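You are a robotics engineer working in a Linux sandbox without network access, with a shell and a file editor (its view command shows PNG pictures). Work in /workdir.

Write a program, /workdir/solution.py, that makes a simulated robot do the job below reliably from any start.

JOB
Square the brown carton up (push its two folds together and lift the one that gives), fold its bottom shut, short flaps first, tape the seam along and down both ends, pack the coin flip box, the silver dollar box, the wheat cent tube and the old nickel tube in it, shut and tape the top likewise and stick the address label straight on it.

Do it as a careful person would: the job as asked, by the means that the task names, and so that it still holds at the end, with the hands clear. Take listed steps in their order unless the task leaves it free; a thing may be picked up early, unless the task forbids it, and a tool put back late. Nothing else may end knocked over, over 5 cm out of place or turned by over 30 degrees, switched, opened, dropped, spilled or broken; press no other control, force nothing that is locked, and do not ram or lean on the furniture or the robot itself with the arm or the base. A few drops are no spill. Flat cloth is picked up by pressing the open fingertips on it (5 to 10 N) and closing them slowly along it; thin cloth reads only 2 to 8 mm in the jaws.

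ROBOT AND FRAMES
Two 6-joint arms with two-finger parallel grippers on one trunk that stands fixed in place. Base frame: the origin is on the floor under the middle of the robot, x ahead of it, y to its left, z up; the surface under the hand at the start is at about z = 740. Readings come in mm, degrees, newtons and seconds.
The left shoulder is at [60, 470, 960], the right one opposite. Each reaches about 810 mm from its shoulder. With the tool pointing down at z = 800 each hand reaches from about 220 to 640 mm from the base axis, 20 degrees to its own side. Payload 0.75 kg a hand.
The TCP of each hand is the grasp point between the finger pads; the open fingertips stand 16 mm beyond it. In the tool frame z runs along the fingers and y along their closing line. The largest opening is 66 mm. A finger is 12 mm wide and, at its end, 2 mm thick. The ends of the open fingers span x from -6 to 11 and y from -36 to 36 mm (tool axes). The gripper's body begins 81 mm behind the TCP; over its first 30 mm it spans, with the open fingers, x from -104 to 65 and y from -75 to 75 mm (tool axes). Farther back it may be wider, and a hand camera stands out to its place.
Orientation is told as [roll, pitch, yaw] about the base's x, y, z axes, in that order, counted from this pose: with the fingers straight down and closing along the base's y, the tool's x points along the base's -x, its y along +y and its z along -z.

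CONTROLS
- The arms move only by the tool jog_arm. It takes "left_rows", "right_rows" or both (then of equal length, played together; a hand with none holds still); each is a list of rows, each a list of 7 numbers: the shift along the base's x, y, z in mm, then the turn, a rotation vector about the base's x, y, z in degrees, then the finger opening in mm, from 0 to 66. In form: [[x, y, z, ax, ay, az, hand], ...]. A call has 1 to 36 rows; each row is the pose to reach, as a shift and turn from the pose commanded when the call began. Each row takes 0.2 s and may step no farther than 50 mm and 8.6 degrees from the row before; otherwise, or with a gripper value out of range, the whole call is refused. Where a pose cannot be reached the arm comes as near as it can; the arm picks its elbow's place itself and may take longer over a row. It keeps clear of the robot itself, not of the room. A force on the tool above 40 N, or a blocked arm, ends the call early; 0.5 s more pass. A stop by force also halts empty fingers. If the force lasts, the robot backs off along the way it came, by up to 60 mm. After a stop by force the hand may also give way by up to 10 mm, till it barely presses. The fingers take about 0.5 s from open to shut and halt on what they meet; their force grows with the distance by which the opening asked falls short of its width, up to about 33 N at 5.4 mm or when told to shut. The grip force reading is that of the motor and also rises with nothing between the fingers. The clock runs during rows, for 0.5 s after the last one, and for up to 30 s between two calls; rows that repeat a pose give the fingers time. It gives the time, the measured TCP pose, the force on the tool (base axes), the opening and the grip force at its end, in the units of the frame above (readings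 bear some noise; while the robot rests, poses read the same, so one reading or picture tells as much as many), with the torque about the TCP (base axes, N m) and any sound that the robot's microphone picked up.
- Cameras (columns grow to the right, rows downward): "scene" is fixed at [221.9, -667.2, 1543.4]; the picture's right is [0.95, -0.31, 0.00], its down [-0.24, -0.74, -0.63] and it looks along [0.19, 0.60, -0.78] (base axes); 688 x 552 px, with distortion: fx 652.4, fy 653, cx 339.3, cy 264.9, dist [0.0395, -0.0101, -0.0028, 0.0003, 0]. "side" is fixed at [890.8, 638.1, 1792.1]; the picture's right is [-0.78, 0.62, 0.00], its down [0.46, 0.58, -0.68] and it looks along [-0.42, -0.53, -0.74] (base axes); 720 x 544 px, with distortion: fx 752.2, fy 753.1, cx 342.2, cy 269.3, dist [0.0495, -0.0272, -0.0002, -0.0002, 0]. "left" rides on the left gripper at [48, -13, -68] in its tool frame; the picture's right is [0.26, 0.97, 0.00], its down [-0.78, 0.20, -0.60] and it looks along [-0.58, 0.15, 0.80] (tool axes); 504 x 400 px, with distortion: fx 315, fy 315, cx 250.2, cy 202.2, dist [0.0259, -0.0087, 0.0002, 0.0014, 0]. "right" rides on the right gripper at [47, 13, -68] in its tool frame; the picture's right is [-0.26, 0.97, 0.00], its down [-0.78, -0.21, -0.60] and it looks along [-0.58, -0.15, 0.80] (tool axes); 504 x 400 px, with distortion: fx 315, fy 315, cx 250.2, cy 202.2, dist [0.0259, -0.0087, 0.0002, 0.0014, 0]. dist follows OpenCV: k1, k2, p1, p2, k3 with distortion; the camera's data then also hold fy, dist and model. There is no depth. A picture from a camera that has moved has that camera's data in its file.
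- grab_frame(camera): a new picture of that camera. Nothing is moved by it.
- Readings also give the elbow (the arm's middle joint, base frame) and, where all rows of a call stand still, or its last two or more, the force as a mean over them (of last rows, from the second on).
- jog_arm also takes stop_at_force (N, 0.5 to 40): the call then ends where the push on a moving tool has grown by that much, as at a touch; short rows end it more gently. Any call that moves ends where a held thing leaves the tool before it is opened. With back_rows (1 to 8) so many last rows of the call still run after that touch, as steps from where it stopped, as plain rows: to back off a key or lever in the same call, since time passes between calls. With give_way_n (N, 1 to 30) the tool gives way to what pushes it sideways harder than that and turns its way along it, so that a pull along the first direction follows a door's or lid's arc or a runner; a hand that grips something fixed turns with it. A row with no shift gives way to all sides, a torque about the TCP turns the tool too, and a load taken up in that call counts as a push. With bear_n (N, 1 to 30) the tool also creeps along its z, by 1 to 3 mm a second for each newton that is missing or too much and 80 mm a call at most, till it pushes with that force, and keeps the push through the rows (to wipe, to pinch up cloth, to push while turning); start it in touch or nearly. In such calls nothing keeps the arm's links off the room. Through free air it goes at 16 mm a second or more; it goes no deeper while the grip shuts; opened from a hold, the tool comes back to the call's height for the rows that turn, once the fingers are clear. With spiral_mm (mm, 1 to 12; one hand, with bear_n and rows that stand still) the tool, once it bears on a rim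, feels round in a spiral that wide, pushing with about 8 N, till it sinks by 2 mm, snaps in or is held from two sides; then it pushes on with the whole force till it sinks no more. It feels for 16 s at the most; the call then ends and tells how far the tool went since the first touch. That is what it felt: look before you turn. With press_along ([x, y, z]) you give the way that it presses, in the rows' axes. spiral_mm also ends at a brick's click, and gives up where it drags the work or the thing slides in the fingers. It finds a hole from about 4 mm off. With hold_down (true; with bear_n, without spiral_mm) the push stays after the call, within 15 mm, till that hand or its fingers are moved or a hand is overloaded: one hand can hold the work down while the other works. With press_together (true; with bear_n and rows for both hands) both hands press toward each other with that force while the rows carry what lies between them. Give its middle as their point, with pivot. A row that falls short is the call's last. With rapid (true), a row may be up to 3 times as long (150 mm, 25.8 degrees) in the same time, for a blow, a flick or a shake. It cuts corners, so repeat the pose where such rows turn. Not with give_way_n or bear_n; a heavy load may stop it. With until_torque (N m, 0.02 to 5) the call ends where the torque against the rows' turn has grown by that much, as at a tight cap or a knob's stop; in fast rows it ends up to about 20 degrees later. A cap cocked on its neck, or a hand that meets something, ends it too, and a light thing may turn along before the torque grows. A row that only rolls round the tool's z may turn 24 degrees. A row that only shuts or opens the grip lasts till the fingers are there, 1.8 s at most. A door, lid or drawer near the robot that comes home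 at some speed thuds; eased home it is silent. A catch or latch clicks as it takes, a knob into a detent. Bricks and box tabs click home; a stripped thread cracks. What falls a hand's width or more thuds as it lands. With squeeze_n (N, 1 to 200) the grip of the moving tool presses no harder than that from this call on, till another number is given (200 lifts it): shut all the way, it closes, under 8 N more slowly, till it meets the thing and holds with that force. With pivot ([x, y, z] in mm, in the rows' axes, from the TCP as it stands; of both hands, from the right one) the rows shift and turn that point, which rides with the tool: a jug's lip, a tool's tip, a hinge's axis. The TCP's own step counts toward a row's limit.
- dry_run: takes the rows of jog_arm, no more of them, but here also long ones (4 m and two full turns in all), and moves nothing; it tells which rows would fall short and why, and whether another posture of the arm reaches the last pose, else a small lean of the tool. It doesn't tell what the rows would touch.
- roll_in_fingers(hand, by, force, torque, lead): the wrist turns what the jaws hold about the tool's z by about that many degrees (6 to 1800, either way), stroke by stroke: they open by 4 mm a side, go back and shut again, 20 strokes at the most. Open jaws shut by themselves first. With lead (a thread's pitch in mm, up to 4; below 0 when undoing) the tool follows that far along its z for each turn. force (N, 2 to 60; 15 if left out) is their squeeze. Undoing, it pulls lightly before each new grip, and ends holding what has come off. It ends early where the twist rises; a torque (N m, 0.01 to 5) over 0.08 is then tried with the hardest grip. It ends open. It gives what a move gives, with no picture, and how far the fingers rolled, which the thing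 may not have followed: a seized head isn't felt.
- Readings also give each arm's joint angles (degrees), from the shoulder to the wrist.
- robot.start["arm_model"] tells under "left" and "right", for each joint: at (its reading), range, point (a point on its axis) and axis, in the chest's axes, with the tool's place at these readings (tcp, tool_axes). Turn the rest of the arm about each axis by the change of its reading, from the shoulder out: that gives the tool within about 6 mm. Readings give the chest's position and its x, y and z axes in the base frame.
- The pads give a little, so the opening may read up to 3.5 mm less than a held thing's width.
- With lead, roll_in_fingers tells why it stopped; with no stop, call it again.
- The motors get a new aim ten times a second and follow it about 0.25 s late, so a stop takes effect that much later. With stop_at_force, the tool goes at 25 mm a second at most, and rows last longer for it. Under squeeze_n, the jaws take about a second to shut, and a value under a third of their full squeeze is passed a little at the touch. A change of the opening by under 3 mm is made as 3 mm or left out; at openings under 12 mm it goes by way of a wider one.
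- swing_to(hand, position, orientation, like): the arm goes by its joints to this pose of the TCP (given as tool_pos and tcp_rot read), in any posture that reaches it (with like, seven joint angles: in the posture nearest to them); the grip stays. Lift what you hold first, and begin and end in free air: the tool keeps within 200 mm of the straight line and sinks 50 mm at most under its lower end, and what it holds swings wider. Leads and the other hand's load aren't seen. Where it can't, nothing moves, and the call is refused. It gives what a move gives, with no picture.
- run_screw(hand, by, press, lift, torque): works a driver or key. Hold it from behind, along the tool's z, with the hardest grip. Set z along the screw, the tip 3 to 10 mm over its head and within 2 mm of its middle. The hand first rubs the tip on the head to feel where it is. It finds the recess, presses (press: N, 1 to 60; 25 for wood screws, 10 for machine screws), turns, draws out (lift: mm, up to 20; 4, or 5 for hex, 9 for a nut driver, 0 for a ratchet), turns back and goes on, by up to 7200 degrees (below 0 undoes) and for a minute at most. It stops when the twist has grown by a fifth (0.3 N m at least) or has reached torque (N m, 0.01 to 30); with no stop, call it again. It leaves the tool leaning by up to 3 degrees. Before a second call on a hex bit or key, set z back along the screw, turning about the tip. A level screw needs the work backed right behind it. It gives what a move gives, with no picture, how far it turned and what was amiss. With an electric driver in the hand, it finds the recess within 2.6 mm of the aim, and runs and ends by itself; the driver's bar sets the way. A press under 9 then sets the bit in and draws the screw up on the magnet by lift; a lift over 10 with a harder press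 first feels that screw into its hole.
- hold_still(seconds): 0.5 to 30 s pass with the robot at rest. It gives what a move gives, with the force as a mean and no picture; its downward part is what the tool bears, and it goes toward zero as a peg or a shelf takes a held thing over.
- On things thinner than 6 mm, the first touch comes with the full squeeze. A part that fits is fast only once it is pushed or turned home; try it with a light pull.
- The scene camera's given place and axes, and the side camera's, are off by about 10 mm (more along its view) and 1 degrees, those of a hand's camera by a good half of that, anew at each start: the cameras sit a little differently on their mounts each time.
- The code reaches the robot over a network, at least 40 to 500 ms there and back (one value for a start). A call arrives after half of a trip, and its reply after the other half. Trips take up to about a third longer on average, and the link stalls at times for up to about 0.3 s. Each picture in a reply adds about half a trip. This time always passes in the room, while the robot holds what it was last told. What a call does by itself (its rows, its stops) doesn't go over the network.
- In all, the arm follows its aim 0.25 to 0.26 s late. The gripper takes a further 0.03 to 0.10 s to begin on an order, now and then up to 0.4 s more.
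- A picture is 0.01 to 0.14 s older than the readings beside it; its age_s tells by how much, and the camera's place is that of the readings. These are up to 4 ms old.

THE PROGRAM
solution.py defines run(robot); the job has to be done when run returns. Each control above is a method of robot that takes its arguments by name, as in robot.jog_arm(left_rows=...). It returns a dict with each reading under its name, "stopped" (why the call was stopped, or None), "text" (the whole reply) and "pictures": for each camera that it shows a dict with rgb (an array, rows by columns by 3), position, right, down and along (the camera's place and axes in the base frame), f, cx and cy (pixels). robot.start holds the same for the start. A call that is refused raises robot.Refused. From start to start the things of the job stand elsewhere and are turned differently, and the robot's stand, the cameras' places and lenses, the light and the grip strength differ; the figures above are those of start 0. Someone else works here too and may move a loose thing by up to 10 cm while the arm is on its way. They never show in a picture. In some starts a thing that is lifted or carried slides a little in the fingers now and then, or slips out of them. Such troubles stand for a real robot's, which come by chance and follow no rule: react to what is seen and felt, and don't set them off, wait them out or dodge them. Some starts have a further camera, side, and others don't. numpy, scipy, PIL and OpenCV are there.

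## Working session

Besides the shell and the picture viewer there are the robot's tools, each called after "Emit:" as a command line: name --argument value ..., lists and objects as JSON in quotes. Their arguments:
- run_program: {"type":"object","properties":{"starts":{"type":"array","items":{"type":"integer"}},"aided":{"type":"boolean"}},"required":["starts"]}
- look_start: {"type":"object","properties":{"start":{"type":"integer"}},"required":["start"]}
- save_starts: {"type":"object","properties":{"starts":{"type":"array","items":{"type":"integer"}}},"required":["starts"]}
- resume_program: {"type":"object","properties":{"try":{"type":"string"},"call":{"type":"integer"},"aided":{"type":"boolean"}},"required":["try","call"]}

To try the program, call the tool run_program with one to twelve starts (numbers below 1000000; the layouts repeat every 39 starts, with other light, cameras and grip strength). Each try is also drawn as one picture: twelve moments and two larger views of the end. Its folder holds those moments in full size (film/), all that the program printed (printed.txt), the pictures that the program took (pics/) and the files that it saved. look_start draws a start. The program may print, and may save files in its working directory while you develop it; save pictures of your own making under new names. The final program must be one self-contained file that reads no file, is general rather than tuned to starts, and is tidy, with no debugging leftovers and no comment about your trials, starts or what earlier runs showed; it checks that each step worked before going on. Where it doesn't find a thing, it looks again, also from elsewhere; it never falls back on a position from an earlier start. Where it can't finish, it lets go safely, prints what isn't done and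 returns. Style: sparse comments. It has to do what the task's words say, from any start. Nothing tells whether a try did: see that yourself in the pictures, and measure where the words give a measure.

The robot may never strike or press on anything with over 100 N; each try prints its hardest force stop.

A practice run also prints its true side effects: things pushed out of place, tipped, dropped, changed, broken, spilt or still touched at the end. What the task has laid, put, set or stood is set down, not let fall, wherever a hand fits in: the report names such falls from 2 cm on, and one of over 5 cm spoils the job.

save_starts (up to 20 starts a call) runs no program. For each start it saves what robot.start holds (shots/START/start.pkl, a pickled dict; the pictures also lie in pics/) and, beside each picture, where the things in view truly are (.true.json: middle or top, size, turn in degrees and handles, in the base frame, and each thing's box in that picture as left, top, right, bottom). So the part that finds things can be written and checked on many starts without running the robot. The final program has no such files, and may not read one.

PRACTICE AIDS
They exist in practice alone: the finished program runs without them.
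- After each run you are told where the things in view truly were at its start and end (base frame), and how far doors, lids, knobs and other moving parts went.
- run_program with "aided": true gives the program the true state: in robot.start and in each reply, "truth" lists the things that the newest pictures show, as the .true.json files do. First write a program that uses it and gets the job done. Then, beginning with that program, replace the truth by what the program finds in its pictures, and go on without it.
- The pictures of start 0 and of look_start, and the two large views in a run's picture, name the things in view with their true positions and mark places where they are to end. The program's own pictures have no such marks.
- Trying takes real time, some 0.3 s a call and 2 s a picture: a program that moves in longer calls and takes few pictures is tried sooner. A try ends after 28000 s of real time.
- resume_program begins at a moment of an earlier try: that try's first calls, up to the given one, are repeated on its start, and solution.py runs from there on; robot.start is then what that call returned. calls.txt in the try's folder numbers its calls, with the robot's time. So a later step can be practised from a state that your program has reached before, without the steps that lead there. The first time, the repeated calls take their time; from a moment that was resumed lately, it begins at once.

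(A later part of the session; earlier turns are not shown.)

```bash
cd /workdir; cat src/g_job.py
```

```text
# ---------------------------------------------------------------- the job

class Job(Finder):
    def __init__(self, robot):
        super().__init__(robot)
        self.place = self.gun_home = None
        self.taken = {}  # for each arm: what it holds, the way to put that back, and its weight
        self.twist = 0  # of the label in the fingers
        self.doubts = []

    def approach(self, arm, way):
        """Goes through free air to a pose, and has its opening on arrival."""
        self.travel(arm, way)
        self.move(arm, way._replace(push=NONE))

    def lift(self, *arms, by=80):
        self.move_both({arm: [shifted(arm.way, by * Z, push=NONE)] for arm in arms})

    def back_off(self, *arms):
        """Takes the hands off whatever they touch, and brings the commands back in step with the arms."""
        for arm in arms or self.arms:
            if arm.idle:
                continue
            with suppress(Failed):
                if not len(arm.held):
                    self.grip(arm, max(arm.width, min(OPEN, arm.opening + 14)), squeeze_n=200)
            for away in (60 * Z - 30 * arm.way.R[:, 2], 50 * Z, -40 * arm.way.R[:, 2]):
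                with suppress(Failed):
                    self.move(arm, shifted(arm.way, away, push=NONE))
                    break
            with suppress(Failed):
                self.swing(arm, arm.goal)
            arm.idle = not len(arm.held)
        for arm in arms or self.arms:
            with suppress(Failed):
                if arm.idle and not len(arm.held):
                    self.park(arm)
                    self.grip(arm, OPEN)
                    arm.idle = True

    def attempt(self, step, *arguments, tries=3, arms=(), then=None):
        """Tries a step until it comes off; after a failure the arms back off, and then something else may be done."""
        for count in range(1, tries + 1):
            try:
                if count > 1 and then:
                    then()
                return step(*arguments)
            except Failed as trouble:
                say('  TROUBLE', step.__name__, trouble)
                if count == tries:
                    raise
                self.back_off(*arms)

    def hold(self, arm, name, way, balls, weight):
        arm.held, arm.grasped = balls, arm.opening
        self.taken[arm] = name, way, weight
        self.things.pop(name, None)

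    def set_down(self, arm, pose=None, way=None):
        """Sets what a hand holds down with a pose, or where it was taken from."""
        name, back, weight = self.taken[arm]
        if name == 'gun':
            return self.lay_gun()
        way = way or back
        self.travel(arm, shifted(way, 90 * Z))
        self.move(arm, shifted(way, 22 * Z, width=0, push=weight), rest=0)
        self.move(arm, shifted(way, Z, width=0), step=8, rest=2)
        arm.held = NOTHING
        if name in self.places:
            self.put(name, self.places[name] if pose is None else pose)
        self.grip(arm, way.width)
        self.lift(arm, by=95)

    def let_go(self):
        self.back_off()
        for arm in self.arms:
            with suppress(Failed):
                if len(arm.held):
                    self.set_down(arm)
                self.park(arm)

    def pinch(self, arm, ways, least=1.2, most=6):
        self.approach(arm, ways[0])
        if ways[1:-1]:
            self.move(arm, *ways[1:-1])
        self.settle(arm)
        self.move(arm, ways[-1], step=15)
        if not least < self.grip(arm, 0) < most:
            self.move(arm, *ways[::-1])
            raise Failed('the flap is not between the fingers')

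    # ------------------------------------------------------------ squaring

    def slide_sheet(self):
        """Draws the flat carton under the right fingertips to where both hands reach its folds."""
        for _ in range(4):
            pose = self.places['carton']
            shift = level(self.squaring_place(pose, self.place)[0] - pose)
            if not shift.any():
                return
            point = level(pose, TABLE + 12) + 50 * heading(pose[2])
            ways = dragging_ways(point, shift, azimuth_of(point - self.right.shoulder), 8)
            self.approach(self.right, ways[0])
            if self.sleeve[3]:
                self.move(self.right, *ways[1:], step=12)
                self.sleeve[:2] += shift[:2]
                self.see_carton()
                continue
            if self.still_there('carton', self.right):
                self.move(self.right, *ways[1:], step=12)
                self.locate('carton')
            self.note_flat()

    def beside_folds(self, lean, up, press=0):
        pose = self.places['carton']
        return {arm: [touch(level(pose, TABLE + up) + out * heading(pose[2]), R, 0, -press * Z, leading_tip(R))]
                for arm, out, R in ((self.left, -195, leaning(*lean)), (self.right, 199, leaning(pose[2] + 180, 20)))}

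    def buckle(self, lean, up):
        """Pushes the folds together, the right fingertip so far up; tells where the crease is that the right fold rose about."""
        left, right, pose = self.left, self.right, self.places['carton']
        a = heading(pose[2])
        self.move_both(self.beside_folds(lean, 4), step=8)
        self.move_both(self.beside_folds(lean, 3, 6), rest=2)
        z0 = right.tip[2]
        fold = level(pose, right.tip[2] + up) + 185 * a
        self.move(right, *[touch(fold + out * a + over * Z, right.way.R, 0, -push * a)
                           for out, over, push in ((12, 2, 0), (4, 0, 0), (-12, 0, 2))], step=5)
        say('  buckle', np.round(vec(*lean) - (pose[2], 0, 0)), up, 'real %.1f' % (right.tip[2] - z0), end=' ')
        crease = right.tip - 150 * a - 5 * Z
        runs = opening_ways(left.way.p + left.way.R @ leading_tip(left.way.R), crease, pose[2], lean)
        self.move_both({arm: run[:6] for arm, run in zip(self.arms, runs)}, step=10)
        say('  opened', right.tip - crease, left.tip - (left.way.p + left.way.R @ leading_tip(left.way.R)))
        if norm(right.pose[0] - right.way.p) < 20:
            return crease
        self.move_both({left: [runs[0][0]._replace(push=-8 * Z)], right: [shifted(runs[1][0], 3 * Z, push=-2 * a)]}, step=12)

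    def open_sheet(self):
        """Pushes the two folds together until the right one rises, and lifts that one on."""
        if self.sleeve[3] < 25:
            self.slide_sheet()
        lean = self.squaring(self.places['carton'])[0]
        for arm, ways in self.beside_folds(lean, 90).items():
            self.approach(arm, ways[0])
        if not self.sleeve[3] and not self.still_there('carton', *self.arms):
            raise Failed('the flat carton has been moved')
        self.move_both(self.beside_folds(lean, 20))
        for up in (4, 3, 5):
            crease = self.buckle(lean, up)
            if crease is not None:
                break
        else:
            raise Failed('neither fold gives')
        azimuth = self.places['carton'][2]
        runs = opening_ways(self.left.tip, crease, azimuth, lean)
        self.move_both({arm: run[6:14] for arm, run in zip(self.arms, runs)}, step=12, rest=5)
        self.move_both({arm: run[14:] for arm, run in zip(self.arms, runs)}, step=12)
        self.sleeve = np.r_[(crease - 110 * heading(azimuth))[:2], azimuth, 90]
        self.see_carton()

    def stand_up(self):
        right, box = self.right, upright_flaps(self.place, UPSIDE_DOWN)
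        self.park(self.left)
        reach, carry = standing_ways(self.sleeve, box, self.standing_up(self.sleeve, self.place)[0])
        self.pinch(right, reach)
        self.move(right, *carry[:-1], step=15, turn=4)
        self.move(right, carry[-1], step=8)
        self.grip(right, 40)
        self.lift(right)
        self.see_box(box.sheared(180 - self.sleeve[3]))

    def square_up(self):
        def go_on():
            if not self.box and self.sleeve[3] < 70:
                self.open_sheet()
                if self.sleeve[3] < 70:
                    raise Failed('the carton does not stay square')
            if not self.box:
                self.stand_up()

        self.place = self.work_place()[0]
        self.note_flat()
        self.attempt(go_on, tries=7, then=lambda: self.see_carton(stands=self.sleeve[3] >= 70))

    # ------------------------------------------------------------ closing

    def shift_box(self):
        """Carries the open carton by its near flap back to the work place."""
        box, goal = self.box, Box(np.r_[self.place, self.box.pose[3:]], self.box.height)
        start, end = (Way(b.near.hinge + 55 * b.near.out(box.near.angle), pointing(-b.near.out(box.near.angle), b.across), 40)
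                      for b in (box, goal))
        self.pinch(self.right, [shifted(start, 70 * Z), start])
        self.move(self.right, shifted(start, 10 * Z, width=0, push=0.9 * Z), shifted(end, 10 * Z, width=0, push=0.9 * Z),
                  end._replace(width=0), step=10, turn=4)
        self.grip(self.right, 40)
        self.lift(self.right)
        self.see_box(goal)

    def drag_box(self):
        """Draws the taped carton back to the work place under the right fingertips, if it stands far from it."""
        for _ in range(3):
            shift = level(self.place - self.box.pose[:3])
            if norm(shift) < 30:
                return
            point = self.box.at(0, 0, 2) - 25 * unit(shift)
            ways = dragging_ways(point, shift, azimuth_of(point - self.right.shoulder), 14)
            self.approach(self.right, ways[0])
            self.move(self.right, *ways[1:], step=12)
            self.see_box(Box(self.box.pose + np.r_[shift, [0] * 5], self.box.height), taped=True)

    def bent(self, flap, angle):
        """The carton as it should be with one flap at a new angle."""
        pose = self.box.pose.copy()
        pose[4 + ('left', 'right', 'near', 'far').index(flap)] = angle
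        return Box(pose, self.box.height)

    def fold_short_flap(self, name):
        """A skewed carton would jam the flap, so the left hand first holds it while the right one sets it square."""
        left, right, box = self.left, self.right, self.box
        hold = [shifted(way, 10 * Z) for way in near_flap_ways(box)[0]] if name == 'right' and abs(box.shear - 90) > 7 else None
        if hold:
            self.pinch(left, hold)
        self.pinch(right, short_fold_ways(box, getattr(box, name))[0])
        if hold:
            self.box = box = box.sheared(90)
            self.move(right, short_fold_ways(box, box.right)[0][1]._replace(width=0), step=6, turn=3)
            self.move(left, hold[1], hold[1], *hold[::-1])
        self.move(right, *short_fold_ways(box, getattr(box, name))[1], step=12)
        self.see_box(self.bent(name, 70))

    def crease_short_flap(self, name):
        straddle, squeeze, release = crease_ways(self.box, getattr(self.box, name))
        self.approach(self.right, straddle[0])
        self.move(self.right, *straddle[1:], step=15)
        with suppress(Failed):
            self.move(self.right, *squeeze, rest=20, squeeze_n=12)
        self.move(self.right, *release, step=15, squeeze_n=200)
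        self.see_box(self.bent(name, 90))

    def out_of_place(self):
        off = self.box.pose[:3] - self.place
        planned = min(self.closing_eases(upright_flaps(self.place, self.box.height)))
        return norm(off * (1, 1, 2)) > 10 and min(self.closing_eases(self.box)) < min(0.3, planned - 0.1)

    def shut_short_flaps(self):
        for _ in range(7):
            if self.out_of_place():
                self.shift_box()
            name = 'right' if self.box.right.angle < max(42, self.box.left.angle) else 'left'
            angle = getattr(self.box, name).angle
            if angle > 74:
                return
            (self.fold_short_flap if angle < 42 else self.crease_short_flap)(name)
        if min(self.box.pose[4:6]) < 45:
            raise Failed('the short flaps do not stay down')

    def shut_long_flaps(self):
        """Ends with the left hand holding both long flaps down."""
        left, right, box = self.left, self.right, self.box
        pinch, bend, meet, release, press = near_flap_ways(box)
        self.park(right)
        self.pinch(left, pinch)
        self.move(left, *bend, rest=2)
        self.approach(right, meet[0])
        self.move(right, *meet[1:], rest=2)
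        self.move(left, *release)
        self.move(right, *press, rest=2)
        pinch, bend = far_flap_ways(box)
        self.pinch(left, pinch)
        self.move(left, *bend, rest=2)
        self.lift(right, by=100)
        self.grip(right, OPEN)
        self.see_box(shut(box), [right])
        if min(self.box.pose[6:]) < 72:
            raise Failed('a long flap stands open')

    def hold_seam(self):
        hold = far_flap_ways(self.box)[1][-1]
        self.approach(self.left, shifted(hold, 70 * Z))
        self.move(self.left, shifted(hold, 10 * Z, push=NONE), hold, step=15, rest=2)

    def look_again(self):
        self.see_box(self.box)

    # ------------------------------------------------------------ taping

    def take_gun(self):
        right = self.right
        self.approach(right, shifted(self.gun_ways(self.places['gun'])[0], 130 * Z))
        if not self.still_there('gun', right):
            self.gun_home = self.places['gun']
            raise Failed('the tape gun has been moved')
        if self.gun_home is None:
            self.gun_home = self.places['gun']
        way, lifting = self.gun_ways(self.places['gun'])
        self.move(right, shifted(way, 50 * Z), way, rest=2)
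        self.settle(right)
        if abs(self.grip(right, 0, squeeze_n=11) - 22.5) > 4:
            self.move(right, way, shifted(way, 130 * Z), squeeze_n=200)
            raise Failed('the tape gun is not between the fingers')
        self.hold(right, 'gun', way, gun_balls(DIPPED), GUN_WEIGHT)
        self.move(right, *lifting[:-1], step=12, rest=2)
        self.grip(right, 0, squeeze_n=200)
        self.move(right, lifting[-1]._replace(push=GUN_WEIGHT), step=15, rest=0)
        self.travel(right, GUN_READY)

    def lay_gun(self):
        right, (way, lifting) = self.right, self.gun_ways(self.gun_home)
        self.travel(right, GUN_READY)
        self.travel(right, lifting[-1])
        self.move(right, *lifting[-2::-1], step=15, rest=2)
        right.held = NOTHING
        self.put('gun', self.gun_home)
        self.move(right, way, way, way, shifted(way, 130 * Z), rest=2)

    def put_gun_back(self):
        """Lays the gun where it belongs, from the hand or from wherever it has fallen."""
        right, home = self.right, self.gun_home
        if 'gun' not in self.things and not len(right.held):
            self.places['gun'] = np.r_[right.pose[0][:2], home[2]]
            self.locate('gun')
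        for _ in range(3):
            if len(right.held):
                self.lay_gun()
                self.still_there('gun', right)
            off = self.places['gun'] - home
            if norm(off[:2]) < 25 and abs(wrap(off[2])) < 18:
                return
            self.take_gun()
        self.lay_gun()

    def run_tape(self, grip, first_strip):
        """Tells whether the strip was heard to run unbroken from end to end."""
        left, right, box = self.left, self.right, self.box
        start, first, second, cut, away = self.taping(box, grip)
        self.move(right, *start, rest=2)
        self.heard = ''
        self.move(right, *first, step=6, turn=3, rest=2)
        say('  heard', self.heard.count('rip'), self.heard.count('snap'))
        if first_strip and self.heard.count('rip') < 3:
            raise Failed('the tape does not take')
        self.move(left, *self.side_hold(box, left.way), step=12, rest=2)
        self.move(right, *second, step=6, turn=3, rest=2)
        say('  heard', self.heard.count('rip'), self.heard.count('snap'))
        unbroken = 'snap' not in self.heard
        self.move(right, *cut, step=6, turn=3, rest=2)
        say('  heard', self.heard.count('rip'), self.heard.count('snap'))
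        self.move(right, *away, step=18)
        return unbroken

    def present_gun(self):
        """Fetches the gun to the right end of the seam, and tells how it sits in the hand."""
        if 'gun' not in self.things:
            self.put_gun_back()
        self.take_gun()
        self.approach(self.right, tape_ways(self.box, DIPPED)[0][0])
        found = self.see_gun()
        if found.match < 22 or not (-25 < found.pose[0] < 12 and abs(found.pose[1] - GUN_DIP) < 12):
            raise Failed('the tape gun sits askew in the fingers')
        return gun_grip(found.pose)

    def tape(self, first_strip):
        """Lays a strip over the seam that the left hand holds, and tells whether it ran unbroken."""
        left, right = self.arms
        grip = self.attempt(self.present_gun, tries=6, arms=[right])
        try:
            unbroken = self.run_tape(grip, first_strip)
        except Failed as trouble:
            say('  TROUBLE', trouble)
            unbroken = False
            self.back_off(right)
        self.move(left, left.way._replace(push=NONE), shifted(left.way, 60 * Z + 20 * self.box.along, width=OPEN, push=NONE))
        left.idle = True
        self.attempt(self.put_gun_back, arms=[right])
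        return unbroken

    def close(self):
        """Shuts the flaps and tapes them, over again where the tape has gaps."""
        self.attempt(self.shut_short_flaps, tries=4, then=self.look_again)
        held = False
        for _ in range(4):
            self.attempt(self.hold_seam if held else self.shut_long_flaps, tries=4, then=self.look_again)
            unbroken = self.tape(not held)
            shares = self.tape_shares() if held or self.heard.count('rip') >= 3 else (0, 0, 0)
            if (unbroken or held) and min(shares) > 0.7 and shares[1] > 0.9:
                return
            held = shares[1] > 0.3
            if not held:
                self.look_again()
        if not held:
            raise Failed('the tape does not hold the flaps')
        self.doubts.append('the tape may have gaps')

    def flip(self):
        if self.quarters == 2:
            return
        if self.quarters == 0:
            self.drag_box()
        goal = upright_flaps(self.place, UPSIDE_DOWN)
        runs = {arm: here[:5] + there[5:] for arm, here, there
                in zip(self.arms, flip_ways(self.box, self.quarters), flip_ways(goal, self.quarters))}
        for arm, run in runs.items():
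            self.approach(arm, run[0])
        self.move_both({arm: run[1:2] for arm, run in runs.items()})
        self.move_both({arm: run[2:] for arm, run in runs.items()}, step=9)
        self.move_both({arm: [arm.way._replace(width=OPEN)] for arm in self.arms}, rest=2)
        self.see_roll()
        if self.quarters != 2:
            raise Failed('the carton has not turned over')

    def turn_over(self):
        self.attempt(self.flip, tries=5, then=self.see_roll)

    # ------------------------------------------------------------ packing

    def take_good(self, arm, name):
        choice = self.grasp(arm, name, self.places[name])[0]
        self.approach(arm, hovering(good_grasp(self.places[name], *choice)))
        if not self.still_there(name, arm):
            raise Failed(f'the {name} has been moved')
        pose = self.places[name]
        period = 90 if abs(pose[4] - pose[5]) < 3 else 180
        way = good_grasp(pose, choice[0] + wrap(pose[2] - choice[0], period), choice[1])
        self.move(arm, shifted(way, 60 * Z), way, step=15, rest=2)
        self.settle(arm)
        if abs(self.grip(arm, 0) - pose[5] + 1) > 3.5:
            self.move(arm, way, shifted(way, 60 * Z), hovering(way), rest=2)
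            self.still_there(name, arm)
            raise Failed(f'the {name} is not between the fingers')
        middle = level(pose, pose[3] + pose[6] / 2)
        self.hold(arm, name, way, np.array([np.r_[(middle + s * heading(pose[2]) - way.p) @ way.R, pose[5] * 0.6]
                                            for s in (pose[4] - pose[5]) * vec(-.5, 0, .5)]), Z)
        self.move(arm, shifted(way, 90 * Z, width=0, push=Z))

    def hand_over(self, name):
        """The left hand sets a good down where the right one reaches it."""
        left = self.left
        if not len(left.held):
            self.take_good(left, name)
        tilt = np.arccos(min(1, -self.taken[left][1].R[2, 2])) / DEG
        pose = self.handover_place(name, tilt)[0]
        self.set_down(left, pose, good_grasp(pose, *self.grasp(left, name, pose, [tilt])[0]))
        left.idle = True

    def over_carton(self, way):
        return shifted(way, (TABLE + 225 - way.p[2]) * Z)

    def lower_in(self, name, along, base):
        right, size = self.right, self.places[name][4:]
        way = packing_way(self.box, size, along, base)
        self.travel(right, self.over_carton(way), rest=1)
        self.check_box()
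        self.move(right, self.over_carton(way), shifted(way, 30 * Z))
        self.move(right, way, step=10, rest=2)
        right.held = NOTHING
        self.grip(right, min(OPEN, size[1] + 9))
        self.move(right, self.over_carton(way)._replace(width=None, push=NONE), rest=2)

    def strayed(self, name):
        """Whether a good that has left the hand lies outside the carton."""
        if self.seen_inside(name):
            return False
        self.fallen.add(name)
        try:
            self.locate(name)
        except Failed:
            self.doubts.append(f'the {name} is not to be seen in the carton')
            return False
        if self.gaps(level(self.places[name], TABLE + 20)[None], [n for n in self.things if n != 'carton']) > 0:
            return True
        del self.things[name]
        return False

    def pack_good(self, name, along, base):
        left, right = self.arms
        if name not in self.things and not len(left.held) and not len(right.held) and not self.strayed(name):
            return
        try:
            if not len(right.held):
                eases = [self.grasp(arm, name, self.places[name])[1] for arm in self.arms]
                if len(left.held) or eases[1] < np.clip(eases[0], 0.05, 0.5):
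                    right.idle = True
                    self.hand_over(name)
                self.take_good(right, name)
            self.lower_in(name, along, base)
        except Slipped:
            self.places[name][:2] = (left if right.idle else right).pose[0][:2]
            raise
        if not self.seen_inside(name):
            raise Failed(f'the {name} is not seen in the carton')

    def make_ready(self):
        self.look_again()
        if self.out_of_place():
            for arm in self.arms:
                if len(arm.held):
                    self.set_down(arm)
            self.shift_box()

    def pack(self):
        if self.out_of_place():
            self.attempt(self.shift_box, then=self.look_again)
        tubes, flip_box, dollar_box = list(GOODS)[:2], 'coin flip box', 'silver dollar box'
        for name, along in zip(tubes + [flip_box], (-48, 48, 0)):
            self.attempt(self.pack_good, name, along, 0, tries=7, then=self.make_ready)
        self.attempt(self.pack_good, dollar_box, 0, self.places[flip_box][6], tries=7, then=self.make_ready)
        self.grip(self.right, OPEN)
        self.see_box(self.box)

    # ------------------------------------------------------------ labelling

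    def take_label(self):
        left, self.twist = self.left, self.peeling()
        self.approach(left, peeling_ways(self.places['feeder'], self.twist)[0][0])
        if not self.still_there('feeder', left):
            raise Failed('the label feeder has been moved')
        _, reach, pinch, peel = peeling_ways(self.places['feeder'], self.twist)
        self.move(left, *reach, step=12, rest=2)
        self.move(left, *pinch, rest=3)
        self.move(left, *peel, step=6, rest=3)
        if self.label_on_feeder():
            raise Failed('the label has stayed on the feeder')
        self.hold(left, 'label', reach[-1], np.array([(0, -30, 55, 40)]), NONE)

    def dab(self, alongs, across):
        self.approach(self.right, shifted(dab_ways(self.box, alongs[0], across)[0], 50 * Z))
        for along in alongs:
            ways = dab_ways(self.box, along, across)
            self.move(self.right, *ways, step=15, rest=2)
            self.move(self.right, ways[0], rest=0)
        self.lift(self.right)

    def lay_label(self):
        """The left hand lays the label down, and lets go of it once the right one holds its far end."""
        if not len(self.left.held):
            return
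        self.drag_box()
        left, right, box = self.left, self.right, self.box
        ways = labelling_ways(box, self.labelling(box, self.twist)[0], self.twist)
        self.park(right)
        self.travel(left, ways[0], rest=3)
        self.check_box(right, taped=True)
        self.move(left, *ways[1:5], step=5, rest=2)
        left.held = NOTHING
        dab = dab_ways(box, -38, LABEL_ACROSS)
        self.approach(right, shifted(dab[0], 80 * Z))
        self.move(right, *dab, step=12, rest=2)
        self.move(left, ways[5], rest=2)
        self.move(left, *ways[6:], step=6)
        self.move(right, dab[0])

    def label(self):
        self.park(self.right)
        self.attempt(self.take_label, tries=4, arms=[self.left])
        self.attempt(self.lay_label, then=lambda: self.see_box(self.box, [self.right], taped=True))
        place = vec(0, LABEL_ACROSS, 0)
        for alongs in ((-15, 8, 28, 48), (-48, -24, 0, 24, 48)):
            self.park(self.left)
            self.attempt(self.dab, place[0] + vec(*alongs), place[1])
            self.move_both({arm: [arm.way._replace(width=OPEN)] for arm in self.arms})
            seen = self.see_label()
            if seen is not None and norm(seen[:2] - place[:2]) < 12:
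                break
            place = place if seen is None else seen
        if seen is None or abs(seen[2]) > 8:
            raise Failed('the label does not lie flat and straight on the carton')

    def steps(self):
        return [('finding the things', self.survey), ('squaring the carton up', self.square_up),
                ('shutting and taping the bottom', self.close), ('turning the carton over', self.turn_over),
                ('packing the goods', self.pack), ('shutting and taping the top', self.close),
                ('sticking the label on', self.label), ('clearing the hands', self.park)]


def run(robot):
    job = Job(robot)
    steps = job.steps()
    for i, (_, step) in enumerate(steps):
        try:
            step()
        except Failed as trouble:
            job.let_go()
            print(f'Stopped, as {trouble}. Not done:', ', '.join(words for words, _ in steps[i:]))
            break
    for doubt in job.doubts:
        print(f'Not confirmed: {doubt}')
```

```bash
cd /workdir; cat src/d_ways.py
```

```text
# ---------------------------------------------------------------- the hands' ways

class Flap:
    """A flap of the standing carton; its angle is 0 when it stands up and 90 when it is shut."""

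    def __init__(self, hinge, inward, angle):
        self.hinge, self.inward, self.angle = hinge, inward, angle

    def out(self, angle):
        return Z * cos(angle) + self.inward * sin(angle)

    def back(self, angle, radius):
        return self.hinge + radius * self.out(angle) - 1.75 * self.out(angle + 90)


class Box:
    """The standing carton: x, y, azimuth of its left end, shear, and the left, right, near and far flap's angles."""

    def __init__(self, pose, height):
        self.pose, self.height = np.array(pose, float), height
        x, y, self.azimuth, self.shear = pose[:4]
        self.rim = vec(x, y, height)
        self.along, self.across = heading(self.azimuth), heading(self.azimuth - 90)
        end, side = heading(self.azimuth + 90 - self.shear), 75 * heading(self.azimuth - self.shear)
        self.left = Flap(self.rim + 110 * self.along - 4 * Z, -end, pose[4])
        self.right = Flap(self.rim - 110 * self.along - 4 * Z, end, pose[5])
        self.near = Flap(self.rim - side, self.across, pose[6])
        self.far = Flap(self.rim + side, -self.across, pose[7])

    def at(self, along, across=0, up=0):
        return self.rim + along * self.along + across * self.across + up * Z

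    def sheared(self, shear):
        """The carton with another shear and its near wall where it is."""
        return Box(np.r_[(self.near.hinge + 75 * heading(self.azimuth - shear))[:2], self.azimuth, shear, self.pose[4:]], self.height)

    @property
    def block(self):
        top = self.height + 3 + 75 * max(0, cos(self.pose[4:]).max())
        return block(level(self.rim, TABLE), self.azimuth, (226, 156, top - TABLE))


def looking(arm, target, distance, azimuth, dip):
    """Where the hand's camera sees a point beyond its fingertips."""
    R = leaning(azimuth, 68 - dip)
    return Way(target - R @ (distance * vec(-.38, .1 * arm.side, .92) + vec(47.5, -13 * arm.side, -68)), R)


def dragging_ways(point, shift, facing, force):
    return [touch(point + by, leaning(facing, 10), OPEN, push) for by, push in (
        (90 * Z, NONE), (8 * Z, NONE), (NONE, -force * Z), (shift + 4 * unit(shift), force * (0.4 * unit(shift) - Z)),
        (shift, NONE), (shift + 90 * Z, NONE))]


def fold_leans(azimuth):
    """Leans of the left hand on the table that bring a corner of its fingertips level with the middle of the fold.

    Their flat ends stand across the fold, since they would jam in it lengthwise."""
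    def misfit(lean):
        corners = lattice((-6, 6), (-2, 2), [0]) @ leaning(*lean).T
        return abs(corners[np.argmax(corners @ heading(azimuth)), 2] - corners[:, 2].min() - 3.6)

    leans = [min(((azimuth + turn, tilt, turn + back + askew) for askew in range(-48, 49, 3)), key=misfit)
             for back, most in ((0, 30), (-180, 45)) for turn in range(0, most + 1, 15) for tilt in (18, 24, 30, 36)]
    return [lean for lean in leans if misfit(lean) < 0.4]


def opening_ways(left_fold, crease, azimuth, lean):
    """Left and right ways that raise the right fold about the crease under it, and bend the carton past square."""
    a = heading(azimuth)

    def ray(angle):
        return a * cos(angle) + Z * sin(angle)

    def right(angle, push):
        return touch(crease + 150 * ray(angle), leaning(azimuth + 180, 20 - angle / 3.5), 0, push)

    def left(point, tilt, push):
        R = leaning(lean[0], max(tilt, lean[1]), lean[2])
        return touch(point, R, 0, push, leading_tip(R))

    ways = [(left(left_fold, 0, 0.75 * force * a - 8 * Z), right(angle, -force * a))
            for angle, force in ((2, 10), (10, 22), (18, 22), (30, 12), (45, 4), (55, 3))]
    for lift, angle, tilt in ((0, 55, 18), (6, 58, 22), (13, 62, 27), (18, 72, 35), (20, 80, 42), (20, 88, 48),
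                              (35, 88, 51), (54, 88, 53), (35, 88, 50), (20, 86, 48), (10, 82, 42), (2, 78, 38)):
        fold = left_fold + 220 * (a - ray(-lift))
        together = 2.5 * unit(crease + 150 * ray(angle) - fold)
        ways.append((left(fold, tilt, together + 0.4 * Z), right(angle, -together)))
    for by_left, by_right in ((3 * Z - 15 * a, 15 * Z + 10 * a), (90 * Z - 40 * a, 50 * Z + 30 * a)):
        ways.append((shifted(ways[17][0], by_left, push=NONE), shifted(ways[17][1], by_right, push=NONE)))
    return [list(run) for run in zip(*ways)]


def standing_ways(pose, box, twist):
    """Ways to pinch the lying carton by its uppermost bottom flap, and to stand it on its top flaps at a place."""
    x, y, azimuth, shear = pose
    t = heading(azimuth + 90)
    R = pointing(heading(azimuth + 90 + twist), -Z)
    p = vec(x, y, TABLE + 2) + 150 * (heading(azimuth) * cos(shear) + Z * sin(shear)) - 100 * t
    before = Way(p - 25 * R[:, 2] - 22 * t + 7 * Z, turned(-25 * heading(azimuth + twist)) @ R, 44)
    reach = [shifted(before, 70 * Z), before, Way(p, R, 44)]
    end = box.near.hinge + 52 * Z
    spin = (box.azimuth - azimuth) % 360 - 360
    middle = end + 30 * t + 85 * Z

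    def carried(point, pitch, turn):
        return Way(point, about(2, turn) @ turned(-pitch * heading(azimuth)) @ R, 0, 0.9 * Z)

    carry = [carried(p + 55 * Z + k * (middle - p - 55 * Z) + 48 * sin(180 * k) * Z, 90 * k, 0) for k in np.linspace(0, 1, 7)]
    carry += [carried(0.5 * (middle + end) + 42 * Z, 90, spin / 2), carried(end + 75 * Z, 90, spin)]
    return reach, carry + [carried(end + 25 * Z, 90, spin), carried(end, 90, spin)._replace(push=NONE)]


def short_fold_ways(box, flap):
    """Ways to pinch a short flap, and to bend it in, first pinched and then under one fingertip.

    The pushes point down, so that the light carton is pressed on the table and not shoved along it."""
    side, aside = np.sign(flap.inward @ box.along), 15 * box.across

    def axes(angle):
        return pointing(-flap.out(angle), side * flap.out(angle + 90))

    def push(angle):
        return 9.5 * (0.15 * cos(angle) * flap.inward - Z) / (sin(angle) + 0.15 * cos(angle) ** 2)

    def pinched(angle, radius, width, force=NONE):
        return Way(flap.hinge + aside + radius * flap.out(angle), axes(angle), width, force)

    def pressed(angle, tilt, width, lean=0):
        R = turned(-lean * box.along) @ axes(tilt)
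        return touch(flap.back(angle, 44) + aside, R, width, push(angle), tip=vec(0, -side * width / 2, 16))

    start = min(flap.angle, 41)
    bend = [pinched(a, 60, 0, -3 * Z + (push(45) + 3 * Z) * np.clip((a - 25) / 20, 0, 1))
            for a in np.linspace(start, 45, int((45 - start) / 4) + 2)[1:]]
    bend += [pressed(*row) for row in ((47, 43, 13), (49, 41, 16), (51, 39, 20), (54, 34, 25), (57, 29, 30),
                                       (60, 24, 35), (63, 19, 40), (68, 15, 44), (73, 11, 44, 2), (78, 7, 44, 4),
                                       (83, 3, 44, 6), (88, 0, 44, 8))]
    bend += [pressed(a, 0, 44, 10) for a in (93, 99, 104, 110, 115, 115)]
    away = pressed(90, 0, 44, 10)._replace(push=NONE)
    return [pinched(start, 110, 48), pinched(start, 60, 48)], bend + [away, shifted(away, 85 * Z)]


def crease_ways(box, flap):
    """Ways to straddle a short wall, to squeeze its flap against it so that the crease sets, and to let go."""
    R = turned(-10 * box.along) @ pointing(-Z, flap.inward * np.sign(flap.inward @ box.along))

    def at(inward, up, width, force=0):
        return Way(flap.hinge + 15 * box.across + inward * flap.inward + up * Z - 16 * R[:, 2], R, width, -force * Z)

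    return ([at(10, 100, 60), at(10, 25, 60), at(10, -5, 60, 3), at(10, -28, 60, 6)],
            [at(8, -28, width, 6) for width in (50, 40, 32, 26, 20)], [at(8, -28, 50, 4), at(8, 0, 50), at(8, 94, 50)])


def corner(box, flap, angle, width=0, push=NONE, back=0):
    """The left hand at the left corner of a long flap."""
    tilt = 50 if box.height > UPRIGHT else 40
    z = -box.along * sin(tilt) - flap.out(angle) * cos(tilt)
    return Way(flap.hinge + 77 * box.along + 61 * flap.out(angle) - back * z,
               pointing(z, np.cross(box.along, flap.out(angle))), width, push)


def near_flap_ways(box):
    """The left hand bends the near flap half way, and the right one takes over and presses it shut."""
    flap, R = box.near, leaning(box.azimuth - 90, 20)

    def pressed(angle, share=1):
        return touch(flap.back(angle, 50) - 45 * box.along, R, 0, -share * 8 / sin(angle) * Z)

    start = min(flap.angle, 45)
    return ([corner(box, flap, start, 36, back=back) for back in (80, 0)],
            [corner(box, flap, a, 0, -5 * Z) for a in np.linspace(start, 50, int((50 - start) / 5) + 2)[1:]],
            [shifted(pressed(50, 0), 90 * Z), pressed(40, 0), pressed(50, 0.5), pressed(52)],
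            [corner(box, flap, 50, 25, back=back) for back in (0, 0, 0, 70)], [pressed(a) for a in range(55, 91, 5)])


def far_flap_ways(box):
    """The left hand bends the far flap shut and ends with a fingertip on each side of the seam."""
    flap = box.far

    def pressed(angle, tilt, width):
        level_hand = corner(box, flap, 0)
        tip = level_hand.p + level_hand.R @ vec(7, 0, 16) - flap.hinge
        R = corner(box, flap, tilt).R
        side = np.sign(R[:, 1] @ flap.out(tilt + 90))
        return touch(flap.back(angle, tip[2]) + (tip @ box.along) * box.along, R, width,
                     -400 / tip[2] / sin(angle) * Z, tip=vec(7, -side * width / 2, 16))

    start = min(flap.angle, 50)
    bend = [corner(box, flap, a, 0, -3 * Z + (pressed(55, 55, 0).push + 3 * Z) * np.clip((a - 35) / 20, 0, 1))
            for a in np.linspace(start, 55, int((55 - start) / 5) + 2)[1:]]
    bend += [pressed(55 + i, 55 - 5 * i, max(13, 6 + 6 * i)) for i in range(1, 8)]
    bend += [pressed(65 + 5 * i, max(0, 15 - 4 * i), 50) for i in range(6)]
    return [corner(box, flap, start, 36, back=back) for back in (80, 0)], bend + [bend[-1]._replace(push=-18 * Z)]


def side_hold_ways(box, hold, along, turn):
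    """The left hand goes from the seam to the far flap, out of the roller's way."""
    R = leaning(box.azimuth + turn, 55 if box.height > UPRIGHT else 42)
    on = touch(box.at(along, 60, 2), R, 13, tip=vec(7, 0, 16))
    return [hold._replace(push=NONE), Way(hold.p + 25 * Z + 15 * box.along, R=hold.R, width=30),
            shifted(on, 35 * Z + 20 * box.along), shifted(on, 10 * Z), on._replace(push=-18 * Z)]


GUN_WEIGHT = 3.8 * Z
GUN_DIP = 46  # held level, the gun would sag by an amount that depends on the grip
DIPPED = gun_grip(vec(0, GUN_DIP))
GUN_READY = vec(-15, -4, 105, 0, 79, 0)


def gun_grasp(pose, twist):
    return Way(level(pose, 769) + about(2, pose[2]) @ GUN_GRIP.p, about(2, pose[2] + twist) @ GUN_GRIP.R, 50)


def gun_lifting_ways(grasp, back):
    """Ways on which the gun is drawn back and then, with its nose on the table, swivels in the rising fingers."""
    nose = vec(192, 0, -27)
    arc = nose - about(1, np.linspace(0, GUN_DIP - 3, 5)) @ nose - back * X
    return [shifted(grasp, x * grasp.R[:, 0] + z * Z, width=0, push=0.7 * GUN_WEIGHT)
            for x, _, z in [NONE, *arc, arc[-1] + 60 * Z]]


def gun_balls(grip):
    points = np.vstack([circle(vec(128, 24, 0), 28, 6)[:, 0], [(185, 0, 0), (222, -22, 0), (-35, 0, 0)]])
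    return np.c_[(points - grip.p) @ grip.R, [32] * 6 + [28, 28, 20]]


def tape_ways(box, grip, lean=0):
    """Runs of the gun: to the right end, up it and along the seam, on and down the left end, the cut, away."""
    def roller(along, up, angle, ahead=0, below=0):
        u = box.along * cos(angle) + Z * sin(angle)
        G = np.stack([u, np.cross(u, box.across), -box.across], 1) @ about(1, lean)
        lever, force = G @ (ROLLER - grip.p), ahead * box.along - below * Z
        torque = np.cross(lever, force) + np.cross(G @ (vec(100, 18, 0) - grip.p), GUN_WEIGHT)
        return Way(box.at(along, 0, up + 2) - lever, G @ grip.R, 0, np.r_[force + GUN_WEIGHT, torque])

    return [[roller(*row) for row in run] for run in (
        ((-170, 55, -55), (-155, -35, -55)),
        ((-128, -35, -55), (-128, -35, -55, 6), (-128, -35, -55, 6), (-128, -15, -55, 6), (-128, 0, -55, 4, -2),
         (-128, 12, -55, 2, -2), (-124, 24, -58), (-108, 24, -65), (-108, 14, -65), (-108, 14, -65, 0, 6),
         (-60, 14, -68, 1, 6), (20, 14, -70, 1, 6)),
        ((60, 14, -85, 1, 6), (100, 14, -105, 1, 6), (108, 14, -110, 1, 5), (118, 16, -115, 0, 2), (132, 12, -128),
         (132, -5, -146), (122, -8, -146), (115, -8, -146, -4.5), (115, -8, -146, -4.5), (115, -28, -146, -4.5)),
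        ((115, -41, -146, -4.5), (115, -41, -146, -4.5), (117, -41, -127, -4.5), (140, -40, -125)),
        ((170, -38, -130), (190, 10, -120), (160, 90, -100), (-60, 90, -70)))]


def flip_ways(box, quarters=0):
    """Left and right ways: gripped off its middle by both end walls, the carton swings over as it is lifted."""
    _, x, z = about(0, -90 * quarters) @ vec(0, -35, 9) + (86, 76)[quarters % 2] * Z
    path = [(x, 220, 0, 40), (x, z, 0, 30), (x, z, 0, 0), (x, z), (x, z), (x / 2 - 52, 135), (-90, 160), (-95, 170)]
    path += [(137 * sin(a) - 85, 137 * cos(a) - 3, min(13, 17 - a / 7)) for a in range(-5, 56, 5)]
    path += [(34, 74, 8), (34, 74, 0, 0), (34, 74, 0, 30), (34, 200, 0, 50)]

    def tip(end, R, across, up, force=13, gap=0):
        return touch(box.at(end * (112 + gap), across, TABLE + up - box.height), R, 0,
                     -end * force * box.along + 0.45 * Z * (force > 0))

    return [[tip(end, leaning(box.azimuth + turn, 60), *row) for row in path] for end, turn in ((1, 150), (-1, -35))]


def good_grasp(pose, azimuth, tilt):
    """A grasp on a good (x, y, azimuth, height, size), the fingers leaning along it with their tips past its middle."""
    R, size = leaning(azimuth, tilt), pose[4:]
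    tips = vec(pose[0], pose[1], pose[3] + max(size[2] - 22 + tilt / 4, 7)) + size[0] * tilt / 160 * heading(azimuth)
    return touch(tips, R, min(OPEN, size[1] + 18), tip=vec(0, 0, 16))


def hovering(grasp):
    """A pose above a grasp from which the hand's camera sees the good."""
    return shifted(grasp, 100 * (Z - level(grasp.R[:, 2])))


def packing_way(box, size, along, base):
    """The right hand with a good at its place in the carton, leaning so that it fits between the flaps."""
    R = turned(along / 4 * box.across) @ leaning(box.azimuth - 90, 25)
    tips = box.at(along, 40, TABLE + 6 + base + max(size[2] - 16, 7) + abs(along) / 7 - box.height)
    return touch(tips, R, 0, Z, tip=vec(0, 0, 16))


LABEL_ACROSS = -24


def label_way(point, azimuth, dip, twist, width):
    """The left hand with its jaws above and below the edge of the label, twisted about their closing line."""
    R = pointing(heading(azimuth) * cos(dip) - Z * sin(dip), Z) @ about(1, twist)
    return touch(point, R, width, tip=vec(1, 0, 0))


def peeling_ways(feeder, twist):
    """Runs of the left hand: to the feeder, round the label's free end, shut on it, and up with it."""
    return [[label_way(level(feeder, TABLE + 75 + up) + (inward - 57) * heading(feeder[2]), feeder[2], 30, twist, width)
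             for inward, up, width in run] for run in (((-55, 70, 36),), ((-44, 8, 36), (3, 6, 36)), ((3, 10, 20), (3, 14, 0)),
                                                       ((3, 33, 0), (3, 78, 0), (-34, 138, 0)))]


def labelling_ways(box, dip, twist):
    """The label hangs from the left hand, meets the carton with its free end, and is laid down from there."""
    return [label_way(box.at(along - 57, LABEL_ACROSS, up + 2), box.azimuth + 180, dip, twist, width) for along, up, width in (
        (75, 125, 0), (75, 86, 0), (90, 66, 0), (100, 45, 0), (105, 25, 0), (105, 25, 14), (130, 30, 14), (170, 80, 14))]


def dab_ways(box, along, across, force=8):
    on = touch(box.at(along, across, 2), leaning(box.azimuth - 90, 20), 0)
    return [shifted(on, 15 * Z), on, on._replace(push=-force * Z)]
```

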